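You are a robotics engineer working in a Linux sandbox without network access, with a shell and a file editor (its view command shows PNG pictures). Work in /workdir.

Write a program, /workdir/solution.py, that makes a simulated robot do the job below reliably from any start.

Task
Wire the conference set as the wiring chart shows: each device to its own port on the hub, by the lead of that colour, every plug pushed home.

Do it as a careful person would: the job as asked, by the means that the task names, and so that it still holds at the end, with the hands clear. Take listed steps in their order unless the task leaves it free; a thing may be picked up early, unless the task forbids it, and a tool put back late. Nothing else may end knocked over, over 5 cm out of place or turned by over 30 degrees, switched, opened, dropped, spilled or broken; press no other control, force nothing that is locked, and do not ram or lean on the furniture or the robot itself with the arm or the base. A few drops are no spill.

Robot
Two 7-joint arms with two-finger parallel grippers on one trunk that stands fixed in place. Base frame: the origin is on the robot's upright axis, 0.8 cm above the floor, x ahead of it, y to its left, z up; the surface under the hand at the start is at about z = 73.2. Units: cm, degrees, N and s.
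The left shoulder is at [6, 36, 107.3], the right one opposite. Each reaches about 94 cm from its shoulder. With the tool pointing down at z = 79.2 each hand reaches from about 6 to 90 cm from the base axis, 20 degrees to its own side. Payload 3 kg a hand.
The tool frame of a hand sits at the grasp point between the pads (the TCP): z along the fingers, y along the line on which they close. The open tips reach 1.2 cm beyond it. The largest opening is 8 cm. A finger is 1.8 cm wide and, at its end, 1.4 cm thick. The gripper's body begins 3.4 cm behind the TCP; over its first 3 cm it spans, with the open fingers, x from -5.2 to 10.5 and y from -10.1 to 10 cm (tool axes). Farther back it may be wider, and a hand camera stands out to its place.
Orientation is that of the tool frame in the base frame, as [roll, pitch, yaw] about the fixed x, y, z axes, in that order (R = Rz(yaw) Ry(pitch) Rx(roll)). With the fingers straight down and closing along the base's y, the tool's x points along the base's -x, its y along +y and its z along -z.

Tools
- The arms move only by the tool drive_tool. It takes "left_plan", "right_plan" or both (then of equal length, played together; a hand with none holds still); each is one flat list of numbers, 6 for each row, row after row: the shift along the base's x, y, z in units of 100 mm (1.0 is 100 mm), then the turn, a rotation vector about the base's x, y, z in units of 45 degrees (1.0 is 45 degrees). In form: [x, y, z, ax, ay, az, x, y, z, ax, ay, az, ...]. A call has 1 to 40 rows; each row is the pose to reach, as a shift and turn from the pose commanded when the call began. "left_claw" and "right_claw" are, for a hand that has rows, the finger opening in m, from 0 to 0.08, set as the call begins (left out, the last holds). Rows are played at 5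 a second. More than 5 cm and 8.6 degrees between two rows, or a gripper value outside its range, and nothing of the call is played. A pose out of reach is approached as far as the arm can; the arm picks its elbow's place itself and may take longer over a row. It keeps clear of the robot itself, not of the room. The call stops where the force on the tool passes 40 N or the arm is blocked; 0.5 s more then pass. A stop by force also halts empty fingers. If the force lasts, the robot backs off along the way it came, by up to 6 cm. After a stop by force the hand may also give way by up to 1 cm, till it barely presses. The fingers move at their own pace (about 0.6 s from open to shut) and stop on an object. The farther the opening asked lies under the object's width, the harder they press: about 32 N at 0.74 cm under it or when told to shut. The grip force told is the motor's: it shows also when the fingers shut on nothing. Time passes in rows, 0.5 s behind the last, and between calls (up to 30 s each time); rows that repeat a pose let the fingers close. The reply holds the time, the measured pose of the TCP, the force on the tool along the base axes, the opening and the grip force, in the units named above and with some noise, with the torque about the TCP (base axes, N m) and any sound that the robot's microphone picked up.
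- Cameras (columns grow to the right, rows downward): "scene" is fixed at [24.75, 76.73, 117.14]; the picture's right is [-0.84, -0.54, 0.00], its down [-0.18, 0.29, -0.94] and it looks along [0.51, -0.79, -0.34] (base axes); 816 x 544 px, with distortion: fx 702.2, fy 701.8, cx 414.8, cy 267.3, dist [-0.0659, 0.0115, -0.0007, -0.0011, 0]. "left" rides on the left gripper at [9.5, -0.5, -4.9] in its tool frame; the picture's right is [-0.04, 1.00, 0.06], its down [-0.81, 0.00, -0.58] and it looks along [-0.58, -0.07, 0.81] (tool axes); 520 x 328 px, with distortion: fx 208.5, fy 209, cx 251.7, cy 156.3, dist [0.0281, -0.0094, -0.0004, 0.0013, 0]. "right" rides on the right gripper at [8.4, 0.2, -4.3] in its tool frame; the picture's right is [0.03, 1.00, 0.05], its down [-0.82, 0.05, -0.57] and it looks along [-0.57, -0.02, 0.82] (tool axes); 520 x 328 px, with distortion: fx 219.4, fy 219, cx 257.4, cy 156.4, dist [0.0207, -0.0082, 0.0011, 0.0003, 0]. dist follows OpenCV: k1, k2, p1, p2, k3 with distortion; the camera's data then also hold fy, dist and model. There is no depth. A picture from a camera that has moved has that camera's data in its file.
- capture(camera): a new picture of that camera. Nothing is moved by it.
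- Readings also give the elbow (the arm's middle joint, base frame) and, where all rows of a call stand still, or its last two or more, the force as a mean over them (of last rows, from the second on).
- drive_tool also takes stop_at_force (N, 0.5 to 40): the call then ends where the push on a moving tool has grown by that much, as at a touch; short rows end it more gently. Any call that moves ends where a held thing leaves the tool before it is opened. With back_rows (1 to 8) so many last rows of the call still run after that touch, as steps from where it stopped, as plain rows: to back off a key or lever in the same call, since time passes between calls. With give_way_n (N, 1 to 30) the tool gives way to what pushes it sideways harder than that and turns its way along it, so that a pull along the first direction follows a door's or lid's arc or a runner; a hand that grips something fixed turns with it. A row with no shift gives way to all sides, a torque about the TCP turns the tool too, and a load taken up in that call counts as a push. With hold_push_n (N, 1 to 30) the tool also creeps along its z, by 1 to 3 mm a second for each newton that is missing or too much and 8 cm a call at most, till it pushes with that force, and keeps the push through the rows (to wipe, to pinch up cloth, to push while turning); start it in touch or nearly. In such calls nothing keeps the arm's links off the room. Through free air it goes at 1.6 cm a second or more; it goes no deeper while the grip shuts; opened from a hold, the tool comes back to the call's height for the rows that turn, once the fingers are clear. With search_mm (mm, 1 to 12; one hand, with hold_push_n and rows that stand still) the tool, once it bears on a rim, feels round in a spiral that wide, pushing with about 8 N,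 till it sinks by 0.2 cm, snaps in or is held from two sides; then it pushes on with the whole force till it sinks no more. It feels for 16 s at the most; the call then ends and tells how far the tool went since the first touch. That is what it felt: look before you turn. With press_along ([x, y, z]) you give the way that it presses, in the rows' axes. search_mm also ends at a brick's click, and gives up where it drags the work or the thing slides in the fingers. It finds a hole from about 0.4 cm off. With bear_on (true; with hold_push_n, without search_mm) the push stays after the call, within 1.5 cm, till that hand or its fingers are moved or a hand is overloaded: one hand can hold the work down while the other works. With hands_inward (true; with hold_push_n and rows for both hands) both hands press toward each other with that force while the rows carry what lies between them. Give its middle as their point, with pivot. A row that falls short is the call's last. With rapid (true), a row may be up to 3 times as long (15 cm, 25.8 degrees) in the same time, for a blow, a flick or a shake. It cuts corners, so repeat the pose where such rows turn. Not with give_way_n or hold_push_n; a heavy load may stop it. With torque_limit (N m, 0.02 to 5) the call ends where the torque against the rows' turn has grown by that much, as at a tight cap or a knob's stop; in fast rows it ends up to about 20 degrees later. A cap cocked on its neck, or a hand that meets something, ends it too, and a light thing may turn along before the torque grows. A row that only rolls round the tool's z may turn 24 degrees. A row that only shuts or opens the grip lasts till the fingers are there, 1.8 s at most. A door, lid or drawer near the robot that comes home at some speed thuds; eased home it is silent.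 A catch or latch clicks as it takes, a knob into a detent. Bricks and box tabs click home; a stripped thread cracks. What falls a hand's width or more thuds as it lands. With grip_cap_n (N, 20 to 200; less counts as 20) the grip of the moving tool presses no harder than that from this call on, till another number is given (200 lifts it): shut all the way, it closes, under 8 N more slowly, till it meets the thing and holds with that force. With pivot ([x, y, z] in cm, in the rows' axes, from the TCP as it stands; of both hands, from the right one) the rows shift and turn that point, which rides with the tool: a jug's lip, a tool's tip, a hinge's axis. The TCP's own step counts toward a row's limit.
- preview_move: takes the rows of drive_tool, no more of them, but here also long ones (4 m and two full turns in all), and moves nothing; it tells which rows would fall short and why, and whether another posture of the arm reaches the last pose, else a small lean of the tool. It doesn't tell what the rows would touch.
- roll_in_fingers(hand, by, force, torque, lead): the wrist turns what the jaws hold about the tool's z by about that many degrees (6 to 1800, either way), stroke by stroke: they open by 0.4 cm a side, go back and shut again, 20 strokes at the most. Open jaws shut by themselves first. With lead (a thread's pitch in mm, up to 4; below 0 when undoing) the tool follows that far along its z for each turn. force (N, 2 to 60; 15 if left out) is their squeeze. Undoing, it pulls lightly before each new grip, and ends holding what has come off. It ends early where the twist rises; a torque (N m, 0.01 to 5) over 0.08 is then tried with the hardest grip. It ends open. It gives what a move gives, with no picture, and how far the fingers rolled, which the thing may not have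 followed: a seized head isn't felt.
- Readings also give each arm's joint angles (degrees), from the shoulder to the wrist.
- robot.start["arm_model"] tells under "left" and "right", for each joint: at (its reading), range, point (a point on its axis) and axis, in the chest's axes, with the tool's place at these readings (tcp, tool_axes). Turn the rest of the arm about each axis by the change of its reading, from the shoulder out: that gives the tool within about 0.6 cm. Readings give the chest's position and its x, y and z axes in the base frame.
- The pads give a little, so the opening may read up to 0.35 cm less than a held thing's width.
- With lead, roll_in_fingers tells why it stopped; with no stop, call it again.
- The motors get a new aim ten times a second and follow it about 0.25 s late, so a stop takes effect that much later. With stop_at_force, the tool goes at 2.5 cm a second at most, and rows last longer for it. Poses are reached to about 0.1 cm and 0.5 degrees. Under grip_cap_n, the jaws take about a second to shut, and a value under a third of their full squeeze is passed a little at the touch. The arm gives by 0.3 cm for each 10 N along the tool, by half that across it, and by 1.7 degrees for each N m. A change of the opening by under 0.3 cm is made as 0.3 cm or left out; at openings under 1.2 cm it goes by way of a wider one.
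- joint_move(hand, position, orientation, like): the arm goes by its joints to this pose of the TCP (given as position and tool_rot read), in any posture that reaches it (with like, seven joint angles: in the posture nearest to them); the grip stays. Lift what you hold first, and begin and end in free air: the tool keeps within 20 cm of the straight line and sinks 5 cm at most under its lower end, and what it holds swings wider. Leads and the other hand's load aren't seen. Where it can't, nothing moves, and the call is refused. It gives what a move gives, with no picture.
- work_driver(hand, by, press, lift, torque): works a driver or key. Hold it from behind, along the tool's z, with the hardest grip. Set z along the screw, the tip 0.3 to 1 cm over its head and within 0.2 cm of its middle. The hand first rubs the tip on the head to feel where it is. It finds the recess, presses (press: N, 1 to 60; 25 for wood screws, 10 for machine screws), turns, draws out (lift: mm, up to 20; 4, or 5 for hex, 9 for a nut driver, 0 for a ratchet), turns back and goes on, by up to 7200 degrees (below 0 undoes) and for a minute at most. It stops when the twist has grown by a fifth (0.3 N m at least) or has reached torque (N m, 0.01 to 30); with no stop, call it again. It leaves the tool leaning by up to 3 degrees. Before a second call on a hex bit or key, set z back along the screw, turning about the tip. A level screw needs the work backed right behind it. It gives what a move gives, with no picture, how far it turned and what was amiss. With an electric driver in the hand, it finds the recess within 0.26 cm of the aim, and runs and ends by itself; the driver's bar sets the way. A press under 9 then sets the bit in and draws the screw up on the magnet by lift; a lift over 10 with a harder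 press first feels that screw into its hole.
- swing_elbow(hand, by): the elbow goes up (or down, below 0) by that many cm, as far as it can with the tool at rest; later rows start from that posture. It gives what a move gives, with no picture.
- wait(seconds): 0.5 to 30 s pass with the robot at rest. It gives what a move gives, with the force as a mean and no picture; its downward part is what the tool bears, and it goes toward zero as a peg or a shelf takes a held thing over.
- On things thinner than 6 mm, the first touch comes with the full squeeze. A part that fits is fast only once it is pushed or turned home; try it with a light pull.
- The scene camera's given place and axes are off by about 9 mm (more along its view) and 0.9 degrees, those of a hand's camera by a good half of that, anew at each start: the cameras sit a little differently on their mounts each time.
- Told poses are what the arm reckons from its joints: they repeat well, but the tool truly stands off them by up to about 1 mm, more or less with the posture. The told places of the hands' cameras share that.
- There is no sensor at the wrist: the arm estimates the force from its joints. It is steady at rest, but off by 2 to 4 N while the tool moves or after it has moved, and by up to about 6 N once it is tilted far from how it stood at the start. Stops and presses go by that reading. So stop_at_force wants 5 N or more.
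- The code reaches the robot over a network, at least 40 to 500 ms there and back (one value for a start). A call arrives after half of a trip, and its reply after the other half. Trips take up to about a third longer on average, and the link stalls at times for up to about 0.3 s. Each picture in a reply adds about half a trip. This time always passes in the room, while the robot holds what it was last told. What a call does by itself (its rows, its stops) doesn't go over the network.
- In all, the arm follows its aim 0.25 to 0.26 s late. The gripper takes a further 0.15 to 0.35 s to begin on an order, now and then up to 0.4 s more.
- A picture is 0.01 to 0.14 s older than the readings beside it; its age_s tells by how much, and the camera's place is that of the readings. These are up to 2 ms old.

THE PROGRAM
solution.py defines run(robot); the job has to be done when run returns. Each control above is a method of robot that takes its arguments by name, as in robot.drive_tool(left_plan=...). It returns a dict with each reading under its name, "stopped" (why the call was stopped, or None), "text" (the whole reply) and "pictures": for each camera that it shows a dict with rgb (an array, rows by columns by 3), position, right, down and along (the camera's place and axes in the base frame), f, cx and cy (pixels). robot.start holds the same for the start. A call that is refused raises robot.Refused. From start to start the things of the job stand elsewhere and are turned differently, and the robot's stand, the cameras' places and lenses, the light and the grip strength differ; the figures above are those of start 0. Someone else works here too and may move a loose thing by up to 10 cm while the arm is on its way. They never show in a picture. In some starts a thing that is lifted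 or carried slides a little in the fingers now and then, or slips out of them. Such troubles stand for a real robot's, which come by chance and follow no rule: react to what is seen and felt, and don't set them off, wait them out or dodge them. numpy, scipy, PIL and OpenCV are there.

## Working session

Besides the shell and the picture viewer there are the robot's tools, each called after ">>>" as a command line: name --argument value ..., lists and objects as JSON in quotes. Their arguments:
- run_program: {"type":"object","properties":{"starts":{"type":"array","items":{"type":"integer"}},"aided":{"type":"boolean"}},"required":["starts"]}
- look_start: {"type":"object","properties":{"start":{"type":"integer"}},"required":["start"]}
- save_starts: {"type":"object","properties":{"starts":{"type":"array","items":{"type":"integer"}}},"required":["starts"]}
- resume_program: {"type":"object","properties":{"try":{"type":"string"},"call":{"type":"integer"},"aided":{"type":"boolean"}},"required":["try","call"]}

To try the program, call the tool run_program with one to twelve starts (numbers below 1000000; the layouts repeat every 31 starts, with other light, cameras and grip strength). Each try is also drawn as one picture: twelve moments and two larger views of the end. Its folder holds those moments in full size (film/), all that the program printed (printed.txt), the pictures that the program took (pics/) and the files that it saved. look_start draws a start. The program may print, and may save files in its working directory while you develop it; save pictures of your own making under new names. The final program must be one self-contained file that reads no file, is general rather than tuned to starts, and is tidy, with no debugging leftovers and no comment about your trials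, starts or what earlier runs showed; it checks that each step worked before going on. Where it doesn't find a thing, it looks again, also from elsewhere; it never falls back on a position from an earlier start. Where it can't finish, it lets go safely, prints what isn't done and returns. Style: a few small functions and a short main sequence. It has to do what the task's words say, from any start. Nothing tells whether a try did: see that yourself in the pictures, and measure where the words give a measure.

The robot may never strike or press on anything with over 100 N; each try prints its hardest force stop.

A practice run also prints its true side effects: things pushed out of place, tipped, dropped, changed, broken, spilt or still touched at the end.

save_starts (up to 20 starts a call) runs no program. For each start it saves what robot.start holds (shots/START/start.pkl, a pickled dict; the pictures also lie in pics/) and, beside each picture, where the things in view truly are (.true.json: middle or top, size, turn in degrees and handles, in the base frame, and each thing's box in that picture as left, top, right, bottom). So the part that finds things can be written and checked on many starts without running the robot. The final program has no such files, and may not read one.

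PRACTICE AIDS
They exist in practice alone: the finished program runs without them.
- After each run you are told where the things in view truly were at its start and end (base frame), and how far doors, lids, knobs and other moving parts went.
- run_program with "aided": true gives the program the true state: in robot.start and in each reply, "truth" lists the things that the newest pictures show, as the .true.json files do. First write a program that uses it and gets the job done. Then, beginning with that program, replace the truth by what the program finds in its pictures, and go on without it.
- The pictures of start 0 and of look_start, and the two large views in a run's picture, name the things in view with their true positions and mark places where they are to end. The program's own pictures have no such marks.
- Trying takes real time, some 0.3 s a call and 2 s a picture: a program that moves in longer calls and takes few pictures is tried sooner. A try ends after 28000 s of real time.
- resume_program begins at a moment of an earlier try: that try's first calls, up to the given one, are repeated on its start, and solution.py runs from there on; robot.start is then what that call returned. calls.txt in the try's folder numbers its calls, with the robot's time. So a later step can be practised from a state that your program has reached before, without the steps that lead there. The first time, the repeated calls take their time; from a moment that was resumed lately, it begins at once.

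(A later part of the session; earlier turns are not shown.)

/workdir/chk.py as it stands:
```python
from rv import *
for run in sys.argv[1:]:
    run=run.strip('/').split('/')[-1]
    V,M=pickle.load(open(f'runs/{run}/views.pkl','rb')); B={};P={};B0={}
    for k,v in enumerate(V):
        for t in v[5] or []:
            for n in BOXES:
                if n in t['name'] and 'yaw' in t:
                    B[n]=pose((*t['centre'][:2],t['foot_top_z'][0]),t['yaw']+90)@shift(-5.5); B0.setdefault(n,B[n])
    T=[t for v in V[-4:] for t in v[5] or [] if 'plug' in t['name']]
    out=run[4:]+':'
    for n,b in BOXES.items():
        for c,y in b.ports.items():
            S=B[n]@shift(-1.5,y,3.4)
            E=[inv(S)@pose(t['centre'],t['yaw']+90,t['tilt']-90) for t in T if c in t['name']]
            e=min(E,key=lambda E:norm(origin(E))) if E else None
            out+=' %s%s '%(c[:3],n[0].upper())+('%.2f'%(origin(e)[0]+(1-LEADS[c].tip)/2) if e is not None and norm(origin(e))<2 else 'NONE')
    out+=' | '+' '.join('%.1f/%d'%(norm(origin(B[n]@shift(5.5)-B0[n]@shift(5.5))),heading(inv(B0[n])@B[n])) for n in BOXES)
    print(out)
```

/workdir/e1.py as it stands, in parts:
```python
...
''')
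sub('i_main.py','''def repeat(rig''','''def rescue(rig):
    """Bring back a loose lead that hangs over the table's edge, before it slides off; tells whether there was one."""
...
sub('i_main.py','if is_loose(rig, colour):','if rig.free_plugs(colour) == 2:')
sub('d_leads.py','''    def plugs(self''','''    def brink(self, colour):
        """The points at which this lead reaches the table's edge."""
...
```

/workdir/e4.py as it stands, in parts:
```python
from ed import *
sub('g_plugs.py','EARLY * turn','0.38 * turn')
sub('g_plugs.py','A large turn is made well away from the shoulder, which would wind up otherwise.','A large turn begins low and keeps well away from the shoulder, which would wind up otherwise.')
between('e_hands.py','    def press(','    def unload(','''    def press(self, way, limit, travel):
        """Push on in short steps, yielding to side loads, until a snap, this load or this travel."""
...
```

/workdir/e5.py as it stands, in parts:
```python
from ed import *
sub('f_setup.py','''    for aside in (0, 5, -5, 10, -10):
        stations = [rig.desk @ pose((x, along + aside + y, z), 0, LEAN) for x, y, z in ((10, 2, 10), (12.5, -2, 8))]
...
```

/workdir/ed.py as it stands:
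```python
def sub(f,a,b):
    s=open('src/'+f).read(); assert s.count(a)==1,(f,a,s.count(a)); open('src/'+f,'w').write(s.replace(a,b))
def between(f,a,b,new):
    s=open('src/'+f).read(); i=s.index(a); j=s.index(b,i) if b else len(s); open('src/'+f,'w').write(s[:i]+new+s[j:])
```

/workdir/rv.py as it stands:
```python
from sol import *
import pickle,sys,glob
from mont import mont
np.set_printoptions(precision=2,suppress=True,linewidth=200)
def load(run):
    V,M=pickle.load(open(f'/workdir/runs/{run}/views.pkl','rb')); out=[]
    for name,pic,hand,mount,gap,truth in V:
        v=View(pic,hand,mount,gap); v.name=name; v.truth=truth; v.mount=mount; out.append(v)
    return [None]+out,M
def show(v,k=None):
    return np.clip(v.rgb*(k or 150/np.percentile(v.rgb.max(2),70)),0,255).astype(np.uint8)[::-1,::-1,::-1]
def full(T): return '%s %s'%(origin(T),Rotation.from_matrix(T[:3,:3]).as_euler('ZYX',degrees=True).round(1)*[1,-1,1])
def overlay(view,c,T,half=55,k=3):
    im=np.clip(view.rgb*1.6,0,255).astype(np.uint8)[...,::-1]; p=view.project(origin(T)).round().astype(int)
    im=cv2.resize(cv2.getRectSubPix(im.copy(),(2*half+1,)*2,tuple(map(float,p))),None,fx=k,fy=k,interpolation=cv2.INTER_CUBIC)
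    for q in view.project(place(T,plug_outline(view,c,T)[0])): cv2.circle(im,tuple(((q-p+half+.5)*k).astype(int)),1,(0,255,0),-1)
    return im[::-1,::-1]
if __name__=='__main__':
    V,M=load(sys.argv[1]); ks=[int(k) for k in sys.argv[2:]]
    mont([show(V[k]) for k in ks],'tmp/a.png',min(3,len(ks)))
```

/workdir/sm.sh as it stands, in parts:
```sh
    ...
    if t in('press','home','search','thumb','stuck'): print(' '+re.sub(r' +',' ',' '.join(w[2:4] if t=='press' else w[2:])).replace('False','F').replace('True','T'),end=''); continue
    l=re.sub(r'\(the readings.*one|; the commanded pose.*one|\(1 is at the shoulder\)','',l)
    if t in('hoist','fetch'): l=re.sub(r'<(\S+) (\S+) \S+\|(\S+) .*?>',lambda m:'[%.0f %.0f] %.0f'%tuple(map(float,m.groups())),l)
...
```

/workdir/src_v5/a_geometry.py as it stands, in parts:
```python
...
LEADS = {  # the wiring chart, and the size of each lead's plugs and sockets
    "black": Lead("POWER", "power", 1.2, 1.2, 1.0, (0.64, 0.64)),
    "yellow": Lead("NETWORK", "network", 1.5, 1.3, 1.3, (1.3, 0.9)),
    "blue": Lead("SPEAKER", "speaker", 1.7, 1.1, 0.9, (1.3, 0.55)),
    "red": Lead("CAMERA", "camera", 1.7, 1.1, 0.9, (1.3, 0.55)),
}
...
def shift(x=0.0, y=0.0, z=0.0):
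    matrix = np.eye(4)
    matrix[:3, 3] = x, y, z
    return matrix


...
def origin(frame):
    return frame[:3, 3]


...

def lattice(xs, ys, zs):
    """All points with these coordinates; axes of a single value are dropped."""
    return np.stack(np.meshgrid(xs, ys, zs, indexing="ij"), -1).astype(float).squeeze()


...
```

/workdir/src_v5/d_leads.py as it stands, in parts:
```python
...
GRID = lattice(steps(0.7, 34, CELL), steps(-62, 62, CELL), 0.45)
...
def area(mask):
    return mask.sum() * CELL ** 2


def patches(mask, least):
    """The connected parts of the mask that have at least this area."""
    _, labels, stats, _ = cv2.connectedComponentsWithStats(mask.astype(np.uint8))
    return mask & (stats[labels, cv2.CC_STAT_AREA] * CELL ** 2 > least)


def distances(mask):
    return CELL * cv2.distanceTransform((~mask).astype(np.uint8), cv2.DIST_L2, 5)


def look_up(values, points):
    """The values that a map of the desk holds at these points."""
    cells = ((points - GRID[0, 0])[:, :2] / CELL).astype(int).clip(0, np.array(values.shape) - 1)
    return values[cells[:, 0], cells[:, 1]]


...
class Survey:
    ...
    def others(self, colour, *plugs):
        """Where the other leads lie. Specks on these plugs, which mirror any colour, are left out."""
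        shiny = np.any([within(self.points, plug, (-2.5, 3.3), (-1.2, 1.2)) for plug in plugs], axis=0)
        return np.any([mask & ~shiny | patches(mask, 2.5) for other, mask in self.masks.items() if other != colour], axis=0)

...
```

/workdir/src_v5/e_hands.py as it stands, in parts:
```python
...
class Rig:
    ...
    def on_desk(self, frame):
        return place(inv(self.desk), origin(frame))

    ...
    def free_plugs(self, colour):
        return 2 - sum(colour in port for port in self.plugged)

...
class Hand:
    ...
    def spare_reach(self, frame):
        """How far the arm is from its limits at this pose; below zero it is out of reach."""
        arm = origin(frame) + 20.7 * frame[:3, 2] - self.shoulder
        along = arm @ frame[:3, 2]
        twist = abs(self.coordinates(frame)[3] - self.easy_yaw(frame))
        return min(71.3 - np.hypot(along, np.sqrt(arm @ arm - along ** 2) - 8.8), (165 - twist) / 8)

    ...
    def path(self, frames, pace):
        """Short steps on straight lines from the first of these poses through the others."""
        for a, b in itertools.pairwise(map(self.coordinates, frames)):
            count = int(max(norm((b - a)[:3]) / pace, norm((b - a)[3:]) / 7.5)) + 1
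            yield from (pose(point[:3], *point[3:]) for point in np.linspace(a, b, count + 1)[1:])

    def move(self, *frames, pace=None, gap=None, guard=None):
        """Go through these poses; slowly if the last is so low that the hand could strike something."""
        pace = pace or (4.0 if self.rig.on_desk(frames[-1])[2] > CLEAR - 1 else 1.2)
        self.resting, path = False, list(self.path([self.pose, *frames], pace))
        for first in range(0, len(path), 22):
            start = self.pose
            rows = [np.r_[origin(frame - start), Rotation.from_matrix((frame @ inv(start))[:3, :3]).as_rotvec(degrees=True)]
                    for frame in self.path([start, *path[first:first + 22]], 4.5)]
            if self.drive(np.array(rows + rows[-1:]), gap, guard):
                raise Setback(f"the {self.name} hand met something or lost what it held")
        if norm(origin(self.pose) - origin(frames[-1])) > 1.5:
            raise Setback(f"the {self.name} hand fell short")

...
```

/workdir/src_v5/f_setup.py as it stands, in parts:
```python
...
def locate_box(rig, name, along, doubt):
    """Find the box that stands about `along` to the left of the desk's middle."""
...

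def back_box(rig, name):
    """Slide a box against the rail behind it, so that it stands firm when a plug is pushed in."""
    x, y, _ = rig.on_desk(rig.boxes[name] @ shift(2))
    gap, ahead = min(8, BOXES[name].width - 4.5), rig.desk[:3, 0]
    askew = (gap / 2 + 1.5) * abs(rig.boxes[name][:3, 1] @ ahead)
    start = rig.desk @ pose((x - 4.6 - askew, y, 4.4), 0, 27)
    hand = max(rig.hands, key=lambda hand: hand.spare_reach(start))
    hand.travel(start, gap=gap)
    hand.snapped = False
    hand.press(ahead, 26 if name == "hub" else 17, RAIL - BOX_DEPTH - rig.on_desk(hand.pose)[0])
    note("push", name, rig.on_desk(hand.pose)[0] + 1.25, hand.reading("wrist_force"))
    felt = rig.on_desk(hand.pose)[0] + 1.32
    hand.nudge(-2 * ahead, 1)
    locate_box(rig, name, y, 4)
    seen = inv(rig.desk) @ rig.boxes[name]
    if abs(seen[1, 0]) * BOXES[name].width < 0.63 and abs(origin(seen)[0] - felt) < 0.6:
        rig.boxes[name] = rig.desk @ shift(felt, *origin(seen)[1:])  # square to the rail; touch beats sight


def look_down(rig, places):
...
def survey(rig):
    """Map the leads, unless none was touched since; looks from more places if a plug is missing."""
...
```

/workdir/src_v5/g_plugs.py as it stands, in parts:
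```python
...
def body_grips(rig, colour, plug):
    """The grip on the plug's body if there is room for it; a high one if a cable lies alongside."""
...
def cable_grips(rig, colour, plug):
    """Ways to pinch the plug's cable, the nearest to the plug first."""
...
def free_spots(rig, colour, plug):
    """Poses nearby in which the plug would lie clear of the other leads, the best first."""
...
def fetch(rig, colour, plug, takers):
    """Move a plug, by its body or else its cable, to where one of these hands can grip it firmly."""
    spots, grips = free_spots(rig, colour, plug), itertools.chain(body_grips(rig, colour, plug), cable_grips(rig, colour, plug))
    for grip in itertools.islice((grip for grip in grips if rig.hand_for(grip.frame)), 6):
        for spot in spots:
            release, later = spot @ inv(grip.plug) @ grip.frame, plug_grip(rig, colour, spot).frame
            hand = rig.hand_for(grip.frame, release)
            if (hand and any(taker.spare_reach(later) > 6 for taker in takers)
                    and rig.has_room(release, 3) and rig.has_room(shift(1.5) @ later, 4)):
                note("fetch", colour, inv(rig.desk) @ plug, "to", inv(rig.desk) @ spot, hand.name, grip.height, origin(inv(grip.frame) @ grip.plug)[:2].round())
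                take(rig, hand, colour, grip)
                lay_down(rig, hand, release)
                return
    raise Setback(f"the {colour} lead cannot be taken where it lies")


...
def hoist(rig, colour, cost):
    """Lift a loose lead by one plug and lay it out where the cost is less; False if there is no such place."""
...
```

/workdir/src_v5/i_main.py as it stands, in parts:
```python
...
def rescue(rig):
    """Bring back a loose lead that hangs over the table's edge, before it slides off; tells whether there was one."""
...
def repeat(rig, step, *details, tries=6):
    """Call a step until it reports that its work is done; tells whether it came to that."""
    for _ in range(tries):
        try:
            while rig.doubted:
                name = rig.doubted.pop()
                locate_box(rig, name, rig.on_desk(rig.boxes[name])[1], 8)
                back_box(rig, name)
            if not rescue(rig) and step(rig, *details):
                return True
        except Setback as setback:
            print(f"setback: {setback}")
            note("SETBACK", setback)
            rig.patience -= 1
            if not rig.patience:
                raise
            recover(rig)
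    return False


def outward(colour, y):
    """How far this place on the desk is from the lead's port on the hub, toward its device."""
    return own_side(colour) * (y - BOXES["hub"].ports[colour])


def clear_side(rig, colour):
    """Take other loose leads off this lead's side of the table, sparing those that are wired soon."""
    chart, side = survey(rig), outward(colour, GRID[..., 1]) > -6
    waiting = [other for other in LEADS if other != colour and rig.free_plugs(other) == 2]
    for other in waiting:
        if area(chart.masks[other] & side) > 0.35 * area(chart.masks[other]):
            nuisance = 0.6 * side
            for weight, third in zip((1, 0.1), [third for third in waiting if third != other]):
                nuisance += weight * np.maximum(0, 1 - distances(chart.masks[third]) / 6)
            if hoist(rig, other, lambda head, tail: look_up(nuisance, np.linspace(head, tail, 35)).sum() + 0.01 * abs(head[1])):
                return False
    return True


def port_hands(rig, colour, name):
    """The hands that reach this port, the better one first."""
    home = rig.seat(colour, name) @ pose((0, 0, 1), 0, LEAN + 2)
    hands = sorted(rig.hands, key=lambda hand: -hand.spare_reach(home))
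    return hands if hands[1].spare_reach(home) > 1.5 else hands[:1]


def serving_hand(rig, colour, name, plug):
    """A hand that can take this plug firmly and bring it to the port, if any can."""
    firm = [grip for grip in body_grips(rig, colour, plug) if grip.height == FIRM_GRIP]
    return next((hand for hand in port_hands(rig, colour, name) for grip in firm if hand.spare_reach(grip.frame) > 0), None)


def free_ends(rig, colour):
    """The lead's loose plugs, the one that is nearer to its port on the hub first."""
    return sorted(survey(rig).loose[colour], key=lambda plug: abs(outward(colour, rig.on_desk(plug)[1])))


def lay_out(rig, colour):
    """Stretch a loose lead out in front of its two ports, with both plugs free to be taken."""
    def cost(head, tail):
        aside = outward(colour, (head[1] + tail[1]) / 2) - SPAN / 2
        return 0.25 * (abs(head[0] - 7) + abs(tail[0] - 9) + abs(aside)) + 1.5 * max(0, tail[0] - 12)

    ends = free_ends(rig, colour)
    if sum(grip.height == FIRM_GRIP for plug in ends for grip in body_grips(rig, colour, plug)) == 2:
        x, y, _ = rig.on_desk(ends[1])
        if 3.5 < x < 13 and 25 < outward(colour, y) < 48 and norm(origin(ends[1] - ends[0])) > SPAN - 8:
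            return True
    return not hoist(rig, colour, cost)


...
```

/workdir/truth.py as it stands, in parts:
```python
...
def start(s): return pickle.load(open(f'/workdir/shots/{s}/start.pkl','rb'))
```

```bash
cd /workdir && cat > e7.py <<'EOF'
from ed import *
sub('d_leads.py','''        return np.any([mask & ~shiny | patches(mask, 2.5) for other, mask in self.masks.items() if other != colour], axis=0)''','''        masks = [mask for other, mask in self.masks.items() if other != colour]
        return np.any([mask & ~shiny | patches(mask, 2.5) for mask in masks], axis=0)''')
sub('e_hands.py','''            rows = [np.r_[origin(frame - start), Rotation.from_matrix((frame @ inv(start))[:3, :3]).as_rotvec(degrees=True)]
                    for frame in self.path([start, *path[first:first + 22]], 4.5)]
''','''            rows = [motion(start, frame) for frame in self.path([start, *path[first:first + 22]], 4.5)]
''')
sub('a_geometry.py','''def lattice(''','''def motion(start, end):
    """The shift and the rotation vector from one pose to another."""
    return np.r_[origin(end - start), Rotation.from_matrix(end[:3, :3] @ start[:3, :3].T).as_rotvec(degrees=True)]


def lattice(''')
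sub('g_plugs.py','''    spots, grips = free_spots(rig, colour, plug), itertools.chain(body_grips(rig, colour, plug), cable_grips(rig, colour, plug))
''','''    spots = free_spots(rig, colour, plug)
    grips = itertools.chain(body_grips(rig, colour, plug), cable_grips(rig, colour, plug))
''')
between('i_main.py','def clear_side(','def port_hands(','''def clear_side(rig, colour):
    """Take other loose leads off this lead's side of the table, sparing those that are wired soon."""
    def cost(head, tail):
        return look_up(nuisance, np.linspace(head, tail, 35)).sum() + 0.01 * abs(head[1])

    if rescue(rig):
        return False
    chart, side = survey(rig), outward(colour, GRID[..., 1]) > -6
    waiting = [other for other in LEADS if other != colour and rig.free_plugs(other) == 2]
    for other in waiting:
        nuisance = 0.6 * side
        for weight, third in zip((1, 0.1), [third for third in waiting if third != other]):
            nuisance += weight * np.maximum(0, 1 - distances(chart.masks[third]) / 6)
        if area(chart.masks[other] & side) > 0.35 * area(chart.masks[other]) and hoist(rig, other, cost):
            return False
    return True


''')
sub('i_main.py','''    return next((hand for hand in port_hands(rig, colour, name) for grip in firm if hand.spare_reach(grip.frame) > 0), None)''','''    hands = [hand for grip in firm for hand in port_hands(rig, colour, name) if hand.spare_reach(grip.frame) > 0]
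    return hands[0] if hands else None''')
sub('i_main.py','''    ends = free_ends(rig, colour)
    if sum(''','''    if rescue(rig):
        return False
    ends = free_ends(rig, colour)
    if sum(''')
sub('i_main.py','''                name = rig.doubted.pop()
                locate_box(rig, name, rig.on_desk(rig.boxes[name])[1], 8)
                back_box(rig, name)
            if not rescue(rig) and step(''','''                back_box(rig, rig.doubted.pop())
            if step(''')
sub('i_main.py','''            back_box(rig, name)
        for _''','''            repeat(rig, back_box, name, tries=3)
        for _''')
sub('f_setup.py','''    x, y, _ = rig.on_desk(rig.boxes[name] @ shift(2))
''','''    locate_box(rig, name, rig.on_desk(rig.boxes[name])[1], 8)
    x, y, _ = rig.on_desk(rig.boxes[name] @ shift(2))
''')
sub('f_setup.py','''touch beats sight
''','''touch beats sight
    return True
''')
EOF
python3 e7.py; ./build.sh; awk 'length>120' solution.py | grep -v "note(" | wc -l
```

```text
4
```

>>> run_program --starts '[124,125,126,127,128,129,130,131,132,133,134,135]' --aided true

```text
start 124: the program ran to its end; ended at 1644 s after 814 calls; force stops 0; side effects: none; picture: runs/040_start124/film.png
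truly, at the start (base frame, cm): yellow lead middle [71.4, -23.1, 74.3]; yellow plug middle [71.8, -5.3, 74.6], turned -8.0 degrees; yellow plug middle [66.9, -40.2, 74.6], turned 172.0 degrees; black lead middle [70.2, 13.5, 74.2]; black plug middle [68.8, 31.1, 74.6], turned -2.0 degrees; black plug middle [67.4, -3.9, 74.6], turned 178.0 degrees; red lead middle [80.1, 24.3, 74.2]; red plug middle [81.0, 41.9, 74.5], turned -8.0 degrees; red plug middle [76.0, 7.3, 74.5], turned 172.0 degrees; blue lead middle [58.3, -14.2, 74.2]; blue plug middle [60.1, 3.3, 74.5], turned -13.0 degrees; blue plug middle [52.4, -30.8, 74.5], turned 167.0 degrees; camera stand middle [79.3, -33.6, 81.2], turned -113.0 degrees; speakerphone middle [82.4, -19.5, 77.0], turned -98.0 degrees; network box middle [88.6, 19.1, 77.1], turned -96.0 degrees; power unit middle [89.5, 34.6, 77.1], turned -98.0 degrees
truly, at the end (base frame, cm): yellow lead middle [72.5, 13.8, 75.3]; yellow plug middle [79.9, 4.2, 77.4], turned -101.0 degrees; yellow plug middle [82.8, 20.2, 77.3], turned -100.0 degrees; black lead middle [75.9, 23.8, 75.3]; black plug middle [80.6, 9.6, 77.3], turned -103.0 degrees; black plug middle [85.3, 35.4, 77.3], turned -100.0 degrees; red lead middle [68.0, -17.1, 75.6]; red plug middle [77.9, -6.4, 77.4], turned -100.0 degrees; red plug middle [72.7, -31.6, 77.2], turned -114.0 degrees; blue lead middle [68.1, -8.1, 75.4]; blue plug middle [78.7, -1.1, 77.3], turned -100.0 degrees; blue plug middle [75.7, -18.2, 77.3], turned -100.0 degrees; camera stand middle [79.4, -34.1, 81.2], turned -109.0 degrees; speakerphone middle [82.7, -19.4, 77.0], turned -100.0 degrees; power unit middle [92.2, 34.1, 77.1], turned -100.0 degrees

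start 125: the program ran to its end; ended at 1616 s after 871 calls; force stops 0; side effects: none; picture: runs/040_start125/film.png
truly, at the start (base frame, cm): yellow lead middle [77.9, -14.1, 74.7]; yellow plug middle [72.6, 2.9, 75.1], turned 13.0 degrees; yellow plug middle [80.6, -31.4, 75.1], turned -167.0 degrees; black lead middle [61.0, 32.2, 74.7]; black plug middle [58.1, 49.6, 75.0], turned 2.0 degrees; black plug middle [59.6, 14.7, 75.0], turned -178.0 degrees; red lead middle [70.3, 28.7, 74.7]; red plug middle [67.1, 46.0, 75.0], turned 4.0 degrees; red plug middle [69.4, 11.1, 75.0], turned -176.0 degrees; blue lead middle [64.8, -17.8, 74.7]; blue plug middle [61.7, -0.5, 75.0], turned 3.0 degrees; blue plug middle [63.6, -35.3, 75.0], turned -177.0 degrees; speakerphone middle [85.4, -11.1, 77.4], turned -78.0 degrees; camera stand middle [88.9, -24.4, 81.6], turned -83.0 degrees; conference hub middle [82.9, 8.7, 77.7], turned -88.0 degrees; network box middle [82.1, 27.6, 77.5], turned -88.0 degrees
truly, at the end (base frame, cm): yellow lead middle [67.5, 17.5, 76.7]; yellow plug middle [77.6, 10.5, 77.8], turned -85.0 degrees; yellow plug middle [75.9, 26.7, 77.8], turned -83.0 degrees; black lead middle [67.8, 27.2, 76.1]; black plug middle [74.1, 40.5, 77.8], turned -82.0 degrees; black plug middle [76.8, 15.8, 77.8], turned -84.0 degrees; red lead middle [72.7, -14.1, 75.9]; red plug middle [81.9, -25.3, 77.7], turned -83.0 degrees; red plug middle [78.8, -0.4, 77.8], turned -78.0 degrees; blue lead middle [70.0, -4.5, 75.9]; blue plug middle [78.2, 5.1, 77.8], turned -83.0 degrees; blue plug middle [80.2, -11.7, 77.8], turned -83.0 degrees; power unit middle [81.1, 41.4, 77.5], turned -83.0 degrees; network box middle [82.8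, 27.5, 77.5], turned -83.0 degrees; camera stand middle [89.0, -24.4, 81.6], turned -83.0 degrees
setback: the left hand met something or lost what it held
setback: the left hand met something or lost what it held
setback: the left hand met something or lost what it held

start 126: the program ran to its end; ended at 1666 s after 771 calls; force stops 1, the hardest at 40 N; side effects: none; picture: runs/040_start126/film.png
truly, at the start (base frame, cm): yellow lead middle [65.7, -4.7, 74.7]; yellow plug middle [58.2, 11.3, 75.0], turned 12.0 degrees; yellow plug middle [70.8, -21.4, 75.0], turned -158.0 degrees; black lead middle [59.4, 39.2, 74.6]; black plug middle [52.4, 55.4, 74.9], turned 17.0 degrees; black plug middle [62.4, 21.9, 74.9], turned -163.0 degrees; red lead middle [68.6, 38.8, 74.6]; red plug middle [66.0, 56.2, 74.9], turned 2.0 degrees; red plug middle [67.1, 21.3, 74.9], turned -178.0 degrees; blue lead middle [68.3, -3.3, 74.6]; blue plug middle [71.9, 13.9, 74.9], turned -15.0 degrees; blue plug middle [61.5, -19.8, 74.9], turned 175.0 degrees; network box middle [79.0, 37.2, 77.4], turned -95.0 degrees; power unit middle [79.8, 49.8, 77.4], turned -91.0 degrees; conference hub middle [81.0, 18.0, 77.6], turned -82.0 degrees
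truly, at the end (base frame, cm): yellow lead middle [66.0, 28.2, 75.9]; yellow plug middle [75.5, 20.4, 77.7], turned -87.0 degrees; yellow plug middle [74.3, 36.8, 77.7], turned -86.0 degrees; black lead middle [66.0, 36.8, 76.0]; black plug middle [73.1, 49.1, 77.7], turned -86.0 degrees; black plug middle [74.8, 25.7, 77.7], turned -86.0 degrees; red lead middle [69.5, -3.5, 76.1]; red plug middle [76.1, 9.5, 77.7], turned -85.0 degrees; red plug middle [78.0, -15.5, 77.7], turned -86.0 degrees; blue lead middle [67.3, 5.2, 75.8]; blue plug middle [75.7, 14.9, 77.7], turned -87.0 degrees; blue plug middle [77.1, -3.1, 77.7], turned -86.0 degrees; power unit middle [80.2, 49.6, 77.4], turned -86.0 degrees; network box middle [81.2, 37.3, 77.4], turned -86.0 degrees

start 127: the program ran to its end; ended at 1452 s after 771 calls; force stops 0; side effects: none; picture: runs/040_start127/film.png
truly, at the start (base frame, cm): yellow lead middle [68.7, -25.7, 74.0]; yellow plug middle [69.5, -7.9, 74.4], turned -9.0 degrees; yellow plug middle [63.8, -42.7, 74.4], turned 171.0 degrees; black lead middle [65.2, 19.0, 74.0]; black plug middle [60.9, 36.7, 74.3], turned 2.0 degrees; black plug middle [65.6, 1.3, 74.3], turned -179.0 degrees; red lead middle [63.5, 19.5, 74.1]; red plug middle [67.8, 36.2, 74.3], turned -13.0 degrees; red plug middle [55.6, 3.7, 74.3], turned 166.0 degrees; blue lead middle [60.1, -22.8, 74.0]; blue plug middle [58.2, -5.2, 74.3], turned -1.0 degrees; blue plug middle [57.6, -40.1, 74.3], turned 179.0 degrees; camera stand middle [78.4, -34.8, 80.9], turned -91.0 degrees; speakerphone middle [80.2, -22.1, 76.7], turned -89.0 degrees; network box middle [80.0, 17.9, 76.8], turned -89.0 degrees; power unit middle [79.4, 30.2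, 76.8], turned -87.0 degrees
truly, at the end (base frame, cm): yellow lead middle [65.6, 10.7, 75.1]; yellow plug middle [75.5, 18.1, 77.1], turned -92.0 degrees; yellow plug middle [74.7, 1.3, 77.1], turned -93.0 degrees; black lead middle [67.5, 18.9, 75.0]; black plug middle [74.8, 6.8, 77.1], turned -95.0 degrees; black plug middle [75.6, 30.4, 77.1], turned -91.0 degrees; red lead middle [66.0, -21.7, 75.5]; red plug middle [73.3, -34.4, 77.1], turned -94.0 degrees; red plug middle [74.2, -9.6, 77.1], turned -90.0 degrees; blue lead middle [64.9, -12.7, 75.2]; blue plug middle [74.3, -4.1, 77.0], turned -92.0 degrees; blue plug middle [73.8, -21.8, 77.1], turned -92.0 degrees; camera stand middle [80.4, -34.8, 80.9], turned -92.0 degrees; power unit middle [82.8, 30.2, 76.8], turned -92.0 degrees; speakerphone middle [80.9, -22.0, 76.7], turned -92.0 degrees; network box middle [82.3, 17.9, 76.8], turned -92.0 degrees

start 128: the program ran to its end; ended at 1756 s after 812 calls; force stops 1, the hardest at 40 N; side effects: none; picture: runs/040_start128/film.png
truly, at the start (base frame, cm): yellow lead middle [79.0, -10.2, 74.3]; yellow plug middle [72.6, 5.8, 74.7], turned 23.0 degrees; yellow plug middle [86.6, -26.6, 74.7], turned -157.0 degrees; black lead middle [60.4, 31.1, 74.3]; black plug middle [52.0, 46.6, 74.6], turned 22.0 degrees; black plug middle [64.9, 14.1, 74.6], turned -158.0 degrees; red lead middle [64.2, 38.7, 74.3]; red plug middle [57.9, 55.1, 74.6], turned 14.0 degrees; red plug middle [66.3, 21.3, 74.6], turned -168.0 degrees; blue lead middle [70.0, -10.5, 74.3]; blue plug middle [59.0, 3.2, 74.6], turned 32.0 degrees; blue plug middle [77.5, -26.4, 74.6], turned -148.0 degrees; camera stand middle [88.8, -14.0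, 81.2], turned -90.0 degrees; speakerphone middle [85.4, 0.7, 77.0], turned -75.0 degrees; network box middle [77.3, 39.9, 77.1], turned -81.0 degrees; power unit middle [72.9, 54.2, 77.1], turned -89.0 degrees
truly, at the end (base frame, cm): yellow lead middle [64.7, 27.0, 75.5]; yellow plug middle [74.7, 22.8, 77.4], turned -77.0 degrees; yellow plug middle [70.9, 38.2, 77.4], turned -77.0 degrees; black lead middle [63.0, 38.6, 75.7]; black plug middle [67.3, 52.7, 77.3], turned -77.0 degrees; black plug middle [73.2, 28.0, 77.4], turned -77.0 degrees; red lead middle [73.9, -3.4, 75.9]; red plug middle [83.7, -15.8, 77.4], turned -77.0 degrees; red plug middle [77.0, 12.2, 77.4], turned -76.0 degrees; blue lead middle [69.1, 6.4, 75.5]; blue plug middle [75.7, 17.5, 77.4], turned -77.0 degrees; blue plug middle [80.1, -0.5, 77.4], turned -77.0 degrees; power unit middle [74.3, 54.4, 77.1], turned -77.0 degrees; network box middle [77.7, 39.9, 77.1], turned -77.0 degrees

start 129: the program ran to its end; ended at 1462 s after 807 calls; force stops 0; side effects: none; picture: runs/040_start129/film.png
truly, at the start (base frame, cm): yellow lead middle [78.9, -11.0, 74.1]; yellow plug middle [73.6, 5.7, 74.5], turned 15.0 degrees; yellow plug middle [82.5, -28.5, 74.5], turned -165.0 degrees; black lead middle [65.1, 31.2, 74.1]; black plug middle [62.1, 48.4, 74.5], turned 4.0 degrees; black plug middle [64.8, 13.6, 74.5], turned -176.0 degrees; red lead middle [70.0, 43.8, 74.1]; red plug middle [73.7, 61.3, 74.4], turned -8.0 degrees; red plug middle [69.1, 26.7, 74.4], turned 172.0 degrees; blue lead middle [74.2, -10.5, 74.1]; blue plug middle [66.3, 5.2, 74.4], turned 20.0 degrees; blue plug middle [78.3, -27.6, 74.4], turned -160.0 degrees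; network box middle [80.2, 38.1, 77.0], turned -70.0 degrees; power unit middle [77.4, 51.0, 77.0], turned -79.0 degrees; conference hub middle [84.9, 17.6, 77.2], turned -82.0 degrees
truly, at the end (base frame, cm): yellow lead middle [68.1, 26.9, 75.3]; yellow plug middle [77.8, 19.3, 77.3], turned -83.0 degrees; yellow plug middle [75.2, 37.4, 77.2], turned -82.0 degrees; black lead middle [68.0, 36.5, 75.2]; black plug middle [76.7, 24.7, 77.2], turned -85.0 degrees; black plug middle [73.2, 50.4, 77.2], turned -82.0 degrees; red lead middle [73.5, -5.1, 75.8]; red plug middle [79.1, 8.5, 77.2], turned -81.0 degrees; red plug middle [82.8, -17.9, 77.2], turned -83.0 degrees; blue lead middle [70.5, 3.8, 75.4]; blue plug middle [78.3, 13.9, 77.2], turned -82.0 degrees; blue plug middle [80.8, -3.7, 77.2], turned -83.0 degrees; power unit middle [80.2, 51.4, 77.0], turned -82.0 degrees; network box middle [82.0, 38.4, 77.0], turned -82.0 degrees

start 130: the program ran to its end; ended at 1346 s after 738 calls; force stops 0; side effects: none; picture: runs/040_start130/film.png
truly, at the start (base frame, cm): yellow lead middle [71.3, -22.7, 74.3]; yellow plug middle [67.0, -5.4, 74.6], turned 7.0 degrees; yellow plug middle [71.5, -40.4, 74.6], turned -173.0 degrees; black lead middle [60.0, 20.4, 74.3]; black plug middle [59.0, 38.0, 74.6], turned -3.0 degrees; black plug middle [57.0, 3.1, 74.6], turned 177.0 degrees; red lead middle [71.9, 24.9, 74.2]; red plug middle [72.7, 42.6, 74.5], turned -4.0 degrees; red plug middle [70.2, 7.8, 74.5], turned 176.0 degrees; blue lead middle [64.3, -20.1, 74.2]; blue plug middle [57.6, -3.8, 74.5], turned 16.0 degrees; blue plug middle [67.0, -37.5, 74.5], turned -164.0 degrees; speakerphone middle [83.7,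 -21.4, 77.0], turned -88.0 degrees; camera stand middle [82.6, -37.4, 81.2], turned -99.0 degrees; network box middle [80.8, 17.2, 77.1], turned -95.0 degrees; conference hub middle [80.1, -2.1, 77.3], turned -90.0 degrees
truly, at the end (base frame, cm): yellow lead middle [66.7, 8.4, 75.5]; yellow plug middle [75.9, 0.5, 77.4], turned -89.0 degrees; yellow plug middle [75.4, 16.9, 77.4], turned -87.0 degrees; black lead middle [67.5, 17.9, 75.7]; black plug middle [74.5, 30.6, 77.3], turned -88.0 degrees; black plug middle [75.7, 5.8, 77.3], turned -88.0 degrees; red lead middle [69.6, -24.2, 76.0]; red plug middle [76.2, -10.4, 77.5], turned -86.0 degrees; red plug middle [77.3, -37.8, 77.4], turned -88.0 degrees; blue lead middle [67.0, -13.8, 75.4]; blue plug middle [75.9, -5.0, 77.3], turned -88.0 degrees; blue plug middle [76.6, -21.7, 77.3], turned -87.0 degrees; camera stand middle [84.5, -37.5, 81.2], turned -88.0 degrees; power unit middle [81.7, 30.9, 77.1], turned -88.0 degrees; network box middle [82.3, 17.2, 77.1], turned -88.0 degrees

start 131: the program ran to its end; ended at 1499 s after 795 calls; force stops 0; side effects: none; picture: runs/040_start131/film.png
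truly, at the start (base frame, cm): yellow lead middle [71.4, -28.1, 73.6]; yellow plug middle [69.8, -10.3, 74.0], turned -1.0 degrees; yellow plug middle [68.9, -45.6, 74.0], turned 179.0 degrees; black lead middle [70.8, 12.4, 73.7]; black plug middle [72.0, 29.9, 73.9], turned -12.0 degrees; black plug middle [65.6, -4.4, 73.9], turned 170.0 degrees; red lead middle [75.6, 18.7, 73.7]; red plug middle [75.0, 36.3, 73.9], turned -4.0 degrees; red plug middle [72.2, 1.5, 73.9], turned 175.0 degrees; blue lead middle [66.4, -37.3, 73.6]; blue plug middle [65.2, -20.3, 73.9], turned 7.0 degrees; blue plug middle [69.6, -54.9, 73.9], turned -173.0 degrees; camera stand middle [78.3, -41.9, 80.5], turned -95.0 degrees; speakerphone middle [80.5, -26.8, 76.3], turned -99.0 degrees; power unit middle [86.5, 23.2, 76.4], turned -99.0 degrees
truly, at the end (base frame, cm): yellow lead middle [71.3, 5.9, 74.9]; yellow plug middle [78.5, -3.4, 76.7], turned -101.0 degrees; yellow plug middle [81.3, 12.7, 76.7], turned -99.0 degrees; black lead middle [73.0, 14.2, 74.9]; black plug middle [83.0, 23.8, 76.7], turned -99.0 degrees; black plug middle [79.3, 1.9, 76.7], turned -100.0 degrees; red lead middle [67.2, -26.2, 75.4]; red plug middle [76.6, -14.1, 76.8], turned -99.0 degrees; red plug middle [72.1, -40.7, 76.7], turned -100.0 degrees; blue lead middle [66.5, -16.3, 74.9]; blue plug middle [77.5, -8.8, 76.7], turned -99.0 degrees; blue plug middle [74.7, -25.7, 76.7], turned -100.0 degrees; camera stand middle [79.1, -41.9, 80.5], turned -100.0 degrees; speakerphone middle [81.6, -26.9, 76.3], turned -100.0 degrees

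start 132: the program ran to its end; ended at 1646 s after 864 calls; force stops 0; side effects: none; picture: runs/040_start132/film.png
truly, at the start (base frame, cm): yellow lead middle [79.0, -7.8, 74.9]; yellow plug middle [73.3, 9.1, 75.3], turned 12.0 degrees; yellow plug middle [80.7, -25.4, 75.3], turned -168.0 degrees; black lead middle [71.2, 49.9, 74.9]; black plug middle [76.8, 66.6, 75.2], turned -9.0 degrees; black plug middle [71.1, 32.1, 75.2], turned 171.0 degrees; red lead middle [71.4, 41.8, 75.0]; red plug middle [64.5, 58.6, 75.2], turned 11.0 degrees; red plug middle [70.9, 24.3, 75.2], turned -169.0 degrees; blue lead middle [70.1, -5.9, 74.9]; blue plug middle [65.2, 11.0, 75.2], turned 9.0 degrees; blue plug middle [70.9, -23.4, 75.2], turned -171.0 degrees
truly, at the end (base frame, cm): yellow lead middle [70.8, 28.9, 76.2]; yellow plug middle [78.3, 39.6, 78.1], turned -80.0 degrees; yellow plug middle [81.3, 21.2, 78.0], turned -81.0 degrees; black lead middle [70.3, 38.5, 76.3]; black plug middle [76.0, 52.9, 78.0], turned -80.0 degrees; black plug middle [80.2, 26.6, 78.0], turned -83.0 degrees; red lead middle [76.7, -2.9, 76.4]; red plug middle [86.8, -14.1, 78.0], turned -81.0 degrees; red plug middle [82.8, 10.5, 78.0], turned -79.0 degrees; blue lead middle [74.3, 5.7, 76.0]; blue plug middle [82.0, 15.9, 78.0], turned -82.0 degrees; blue plug middle [84.7, -1.4, 78.0], turned -81.0 degrees; power unit middle [83.0, 54.1, 77.7], turned -81.0 degrees; network box middle [85.1, 40.7, 77.7], turned -81.0 degrees

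start 133: the program ran to its end; ended at 1258 s after 718 calls; force stops 1, the hardest at 40 N; side effects: none; picture: runs/040_start133/film.png
truly, at the start (base frame, cm): yellow lead middle [58.4, -1.7, 73.7]; yellow plug middle [54.0, 15.6, 74.1], turned 8.0 degrees; yellow plug middle [58.7, -19.4, 74.1], turned -172.0 degrees; black lead middle [62.8, 36.4, 73.7]; black plug middle [59.0, 53.6, 74.0], turned 6.0 degrees; black plug middle [62.4, 18.8, 74.0], turned -174.0 degrees; red lead middle [67.2, 40.8, 73.7]; red plug middle [62.6, 57.8, 74.0], turned 9.0 degrees; red plug middle [67.8, 23.3, 74.0], turned -171.0 degrees; blue lead middle [71.2, -2.2, 73.7]; blue plug middle [71.8, 15.3, 74.0], turned -9.0 degrees; blue plug middle [66.5, -19.2, 74.0], turned 171.0 degrees
truly, at the end (base frame, cm): yellow lead middle [64.9, 28.5, 74.9]; yellow plug middle [74.1, 19.6, 76.8], turned -89.0 degrees; yellow plug middle [73.2, 38.0, 76.8], turned -87.0 degrees; black lead middle [66.0, 38.2, 75.2]; black plug middle [72.1, 52.0, 76.8], turned -87.0 degrees; black plug middle [73.6, 25.0, 76.8], turned -88.0 degrees; red lead middle [69.2, -7.3, 75.8]; red plug middle [76.3, -22.1, 76.9], turned -88.0 degrees; red plug middle [74.5, 8.6, 76.8], turned -82.0 degrees; blue lead middle [66.5, 3.8, 74.8]; blue plug middle [75.3, -5.8, 76.8], turned -89.0 degrees; blue plug middle [74.2, 14.1, 76.8], turned -85.0 degrees; power unit middle [79.2, 52.4, 76.5], turned -87.0 degrees; network box middle [80.0, 38.4, 76.5], turned -87.0 degrees; camera stand middle [83.3, -21.8, 80.6], turned -87.0 degrees

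start 134: the program ran to its end; ended at 1243 s after 722 calls; force stops 0; side effects: none; picture: runs/040_start134/film.png
truly, at the start (base frame, cm): yellow lead middle [76.1, -10.0, 73.5]; yellow plug middle [74.1, 7.6, 73.9], turned 1.0 degrees; yellow plug middle [74.9, -27.7, 73.9], turned -179.0 degrees; black lead middle [60.8, 37.6, 73.5]; black plug middle [56.2, 54.6, 73.9], turned 8.0 degrees; black plug middle [61.3, 20.0, 73.9], turned -172.0 degrees; red lead middle [68.1, 41.2, 73.5]; red plug middle [66.3, 58.7, 73.8], turned 1.0 degrees; red plug middle [66.8, 23.8, 73.8], turned -179.0 degrees; blue lead middle [67.7, -4.6, 73.5]; blue plug middle [62.6, 12.2, 73.8], turned 10.0 degrees; blue plug middle [68.8, -22.2, 73.8], turned -170.0 degrees; camera stand middle [85.6, -14.9, 80.5], turned -83.0 degrees; speakerphone middle [84.2, -2.1, 76.3], turned -83.0 degrees; network box middle [77.0, 38.2, 76.4], turned -83.0 degrees; power unit middle [76.0, 51.7, 76.4], turned -94.0 degrees
truly, at the end (base frame, cm): yellow lead middle [65.1, 28.1, 74.9]; yellow plug middle [74.8, 20.2, 76.6], turned -85.0 degrees; yellow plug middle [72.8, 37.7, 76.6], turned -83.0 degrees; black lead middle [65.1, 37.5, 74.9]; black plug middle [70.9, 51.1, 76.6], turned -83.0 degrees; black plug middle [73.9, 25.5, 76.6], turned -84.0 degrees; red lead middle [70.1, -3.9, 75.1]; red plug middle [75.8, 9.4, 76.6], turned -83.0 degrees; red plug middle [78.7, -15.6, 76.6], turned -84.0 degrees; blue lead middle [67.1, 4.9, 74.7]; blue plug middle [75.2, 14.8, 76.6], turned -83.0 degrees; blue plug middle [77.2, -2.9, 76.6], turned -83.0 degrees; power unit middle [78.0, 51.9, 76.4], turned -83.0 degrees; network box middle [79.6, 38.5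, 76.4], turned -83.0 degrees

start 135: the program ran to its end; ended at 1452 s after 810 calls; force stops 0; side effects: none; picture: runs/040_start135/film.png
truly, at the start (base frame, cm): yellow lead middle [64.0, -26.8, 73.3]; yellow plug middle [65.8, -9.5, 73.6], turned -11.0 degrees; yellow plug middle [57.5, -42.9, 73.6], turned 163.0 degrees; black lead middle [74.0, 27.0, 73.3]; black plug middle [80.0, 43.1, 73.6], turned -24.0 degrees; black plug middle [65.6, 11.9, 73.6], turned 164.0 degrees; red lead middle [73.8, 15.5, 73.3]; red plug middle [76.2, 32.6, 73.6], turned -13.0 degrees; red plug middle [67.4, -0.5, 73.5], turned 165.0 degrees; blue lead middle [69.7, -17.3, 73.3]; blue plug middle [73.3, 0.0, 73.5], turned -24.0 degrees; blue plug middle [62.3, -33.2, 73.6], turned 160.0 degrees; camera stand middle [73.2, -39.8, 80.2], turned -87.0 degrees; speakerphone middle [77.1, -26.3, 76.0], turned -103.0 degrees; network box middle [83.3, 12.9, 76.1], turned -102.0 degrees; power unit middle [88.6, 27.4, 76.1], turned -104.0 degrees
truly, at the end (base frame, cm): yellow lead middle [67.8, 7.3, 74.4]; yellow plug middle [79.2, 13.7, 76.4], turned -101.0 degrees; yellow plug middle [75.6, -3.2, 76.4], turned -101.0 degrees; black lead middle [72.5, 16.8, 74.8]; black plug middle [82.0, 28.6, 76.4], turned -102.0 degrees; black plug middle [76.6, 2.2, 76.3], turned -103.0 degrees; red lead middle [63.3, -24.6, 74.8]; red plug middle [68.3, -38.5, 76.3], turned -102.0 degrees; red plug middle [73.4, -13.7, 76.4], turned -100.0 degrees; blue lead middle [64.3, -15.6, 74.3]; blue plug middle [71.0, -25.2, 76.3], turned -100.0 degrees; blue plug middle [74.4, -8.5, 76.4], turned -100.0 degrees; camera stand middle [75.3, -40.0, 80.2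], turned -101.0 degrees; speakerphone middle [78.0, -26.5, 76.0], turned -101.0 degrees; power unit middle [88.9, 27.2, 76.1], turned -101.0 degrees; desk calendar middle [100.5, -57.7, 79.5], turned -74.0 degrees
```

```bash
cd /workdir; python3 chk.py runs/040_*; grep -E "EVENT|SETBACK|thumb" runs/040*/log.txt | sed -E 's/runs.040_start//; s/.log.txt//; s/\(the readings.*one//; s/; the commanded.*one//' | cut -c1-170
```

```text
start124: blaH -0.13 yelH -0.03 bluH -0.09 redH 0.04 yelN 0.04 blaP -0.02 bluS -0.05 redC -0.10 | 2.3/0 0.9/-3 2.7/-1 0.3/-1 0.5/4
start125: blaH -0.03 yelH -0.13 bluH -0.09 redH -0.26 yelN -0.10 blaP -0.06 bluS -0.19 redC -0.11 | 2.0/6 0.7/5 0.9/0 2.0/-4 0.1/0
start126: blaH -0.25 yelH -0.07 bluH -0.06 redH -0.03 yelN -0.07 blaP -0.12 bluS 0.03 redC 0.03 | 1.6/-4 2.2/8 0.4/5 0.1/0 0.7/-4
start127: blaH -0.09 yelH -0.15 bluH -0.16 redH -0.07 yelN 0.05 blaP -0.20 bluS -0.05 redC -0.06 | 0.6/0 2.3/-2 3.4/-5 0.7/-2 2.0/0
start128: blaH -0.16 yelH -0.02 bluH -0.03 redH 0.04 yelN -0.16 blaP -0.20 bluS 0.04 redC -0.06 | 2.5/-2 0.4/4 1.4/12 1.6/-1 1.8/13
start129: blaH -0.23 yelH -0.04 bluH -0.10 redH -0.06 yelN -0.02 blaP -0.07 bluS -0.02 redC -0.01 | 0.1/0 1.8/-11 2.8/-2 0.1/0 1.5/8
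start130: blaH -0.02 yelH -0.16 bluH -0.15 redH -0.04 yelN -0.06 blaP -0.21 bluS -0.16 redC -0.16 | 2.9/2 1.5/6 1.7/-11 0.1/0 1.9/10
start131: blaH -0.11 yelH -0.13 bluH 0.02 redH 0.06 yelN -0.04 blaP 0.01 bluS 0.05 redC -0.05 | 3.2/-1 0.1/0 3.4/0 1.1/0 0.8/-4
start132: blaH -0.10 yelH -0.01 bluH 0.05 redH -0.00 yelN -0.04 blaP -0.10 bluS -0.04 redC -0.04 | 4.9/3 0.7/-8 1.8/-8 0.1/0 3.0/-2
start133: blaH -0.18 yelH -0.11 bluH -0.10 redH -0.09 yelN 0.04 blaP -0.11 bluS -0.06 redC 0.04 | 0.5/2 1.8/1 2.0/-5 1.8/-3 1.1/7
start134: blaH -0.06 yelH 0.03 bluH -0.03 redH -0.09 yelN 0.00 blaP -0.14 bluS -0.09 redC -0.08 | 0.1/0 2.6/0 2.0/11 0.1/0 0.2/0
start135: blaH 0.00 yelH -0.10 bluH -0.06 redH -0.05 yelN 0.03 blaP -0.04 bluS -0.07 redC -0.11 | 0.7/0 2.6/1 0.4/3 0.9/2 2.1/-13
125:1034 #106 EVENT ['heard: thud'] stopped in row 10 (left hand): the held thing left the tool <10.48 3.88 15.42|16.5 20.9 0.0>
125:1034 #106 SETBACK the left hand met something or lost what it held
125:1078 #111 EVENT ['heard: thud'] stopped in row 10 (left hand): the held thing left the tool <11.86 5.45 13.33|18.4 19.1 0.1>
125:1078 #111 SETBACK the left hand met something or lost what it held
125:1118 #116 EVENT [] stopped in row 5 (left hand): the held thing left the tool <13.41 6.94 6.35|70.0 14.1 -0.1>
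125:1118 #116 SETBACK the left hand met something or lost what it held
126: 373 #42 EVENT [] stopped in row 2 (right hand): the force on the tool passed its limit at 40 N  <23.77 -33.38 4.50|0.5 26.9 0.5>
128: 416 #42 EVENT [] stopped in row 2 (right hand): the force on the tool passed its limit at 40 N  <22.63 -36.01 5.00|-0.9 27.2 -0.4>
131:1414 #130 thumb 0.90 [-0.52  0.11 -0.18] [-18.3  -0.7   0.3] 1.62 True
133: 730 #78 EVENT [] stopped in row 2 (left hand): the force on the tool passed its limit at 40 N  <22.83 20.98 4.11|0.1 14.7 0.1>
```

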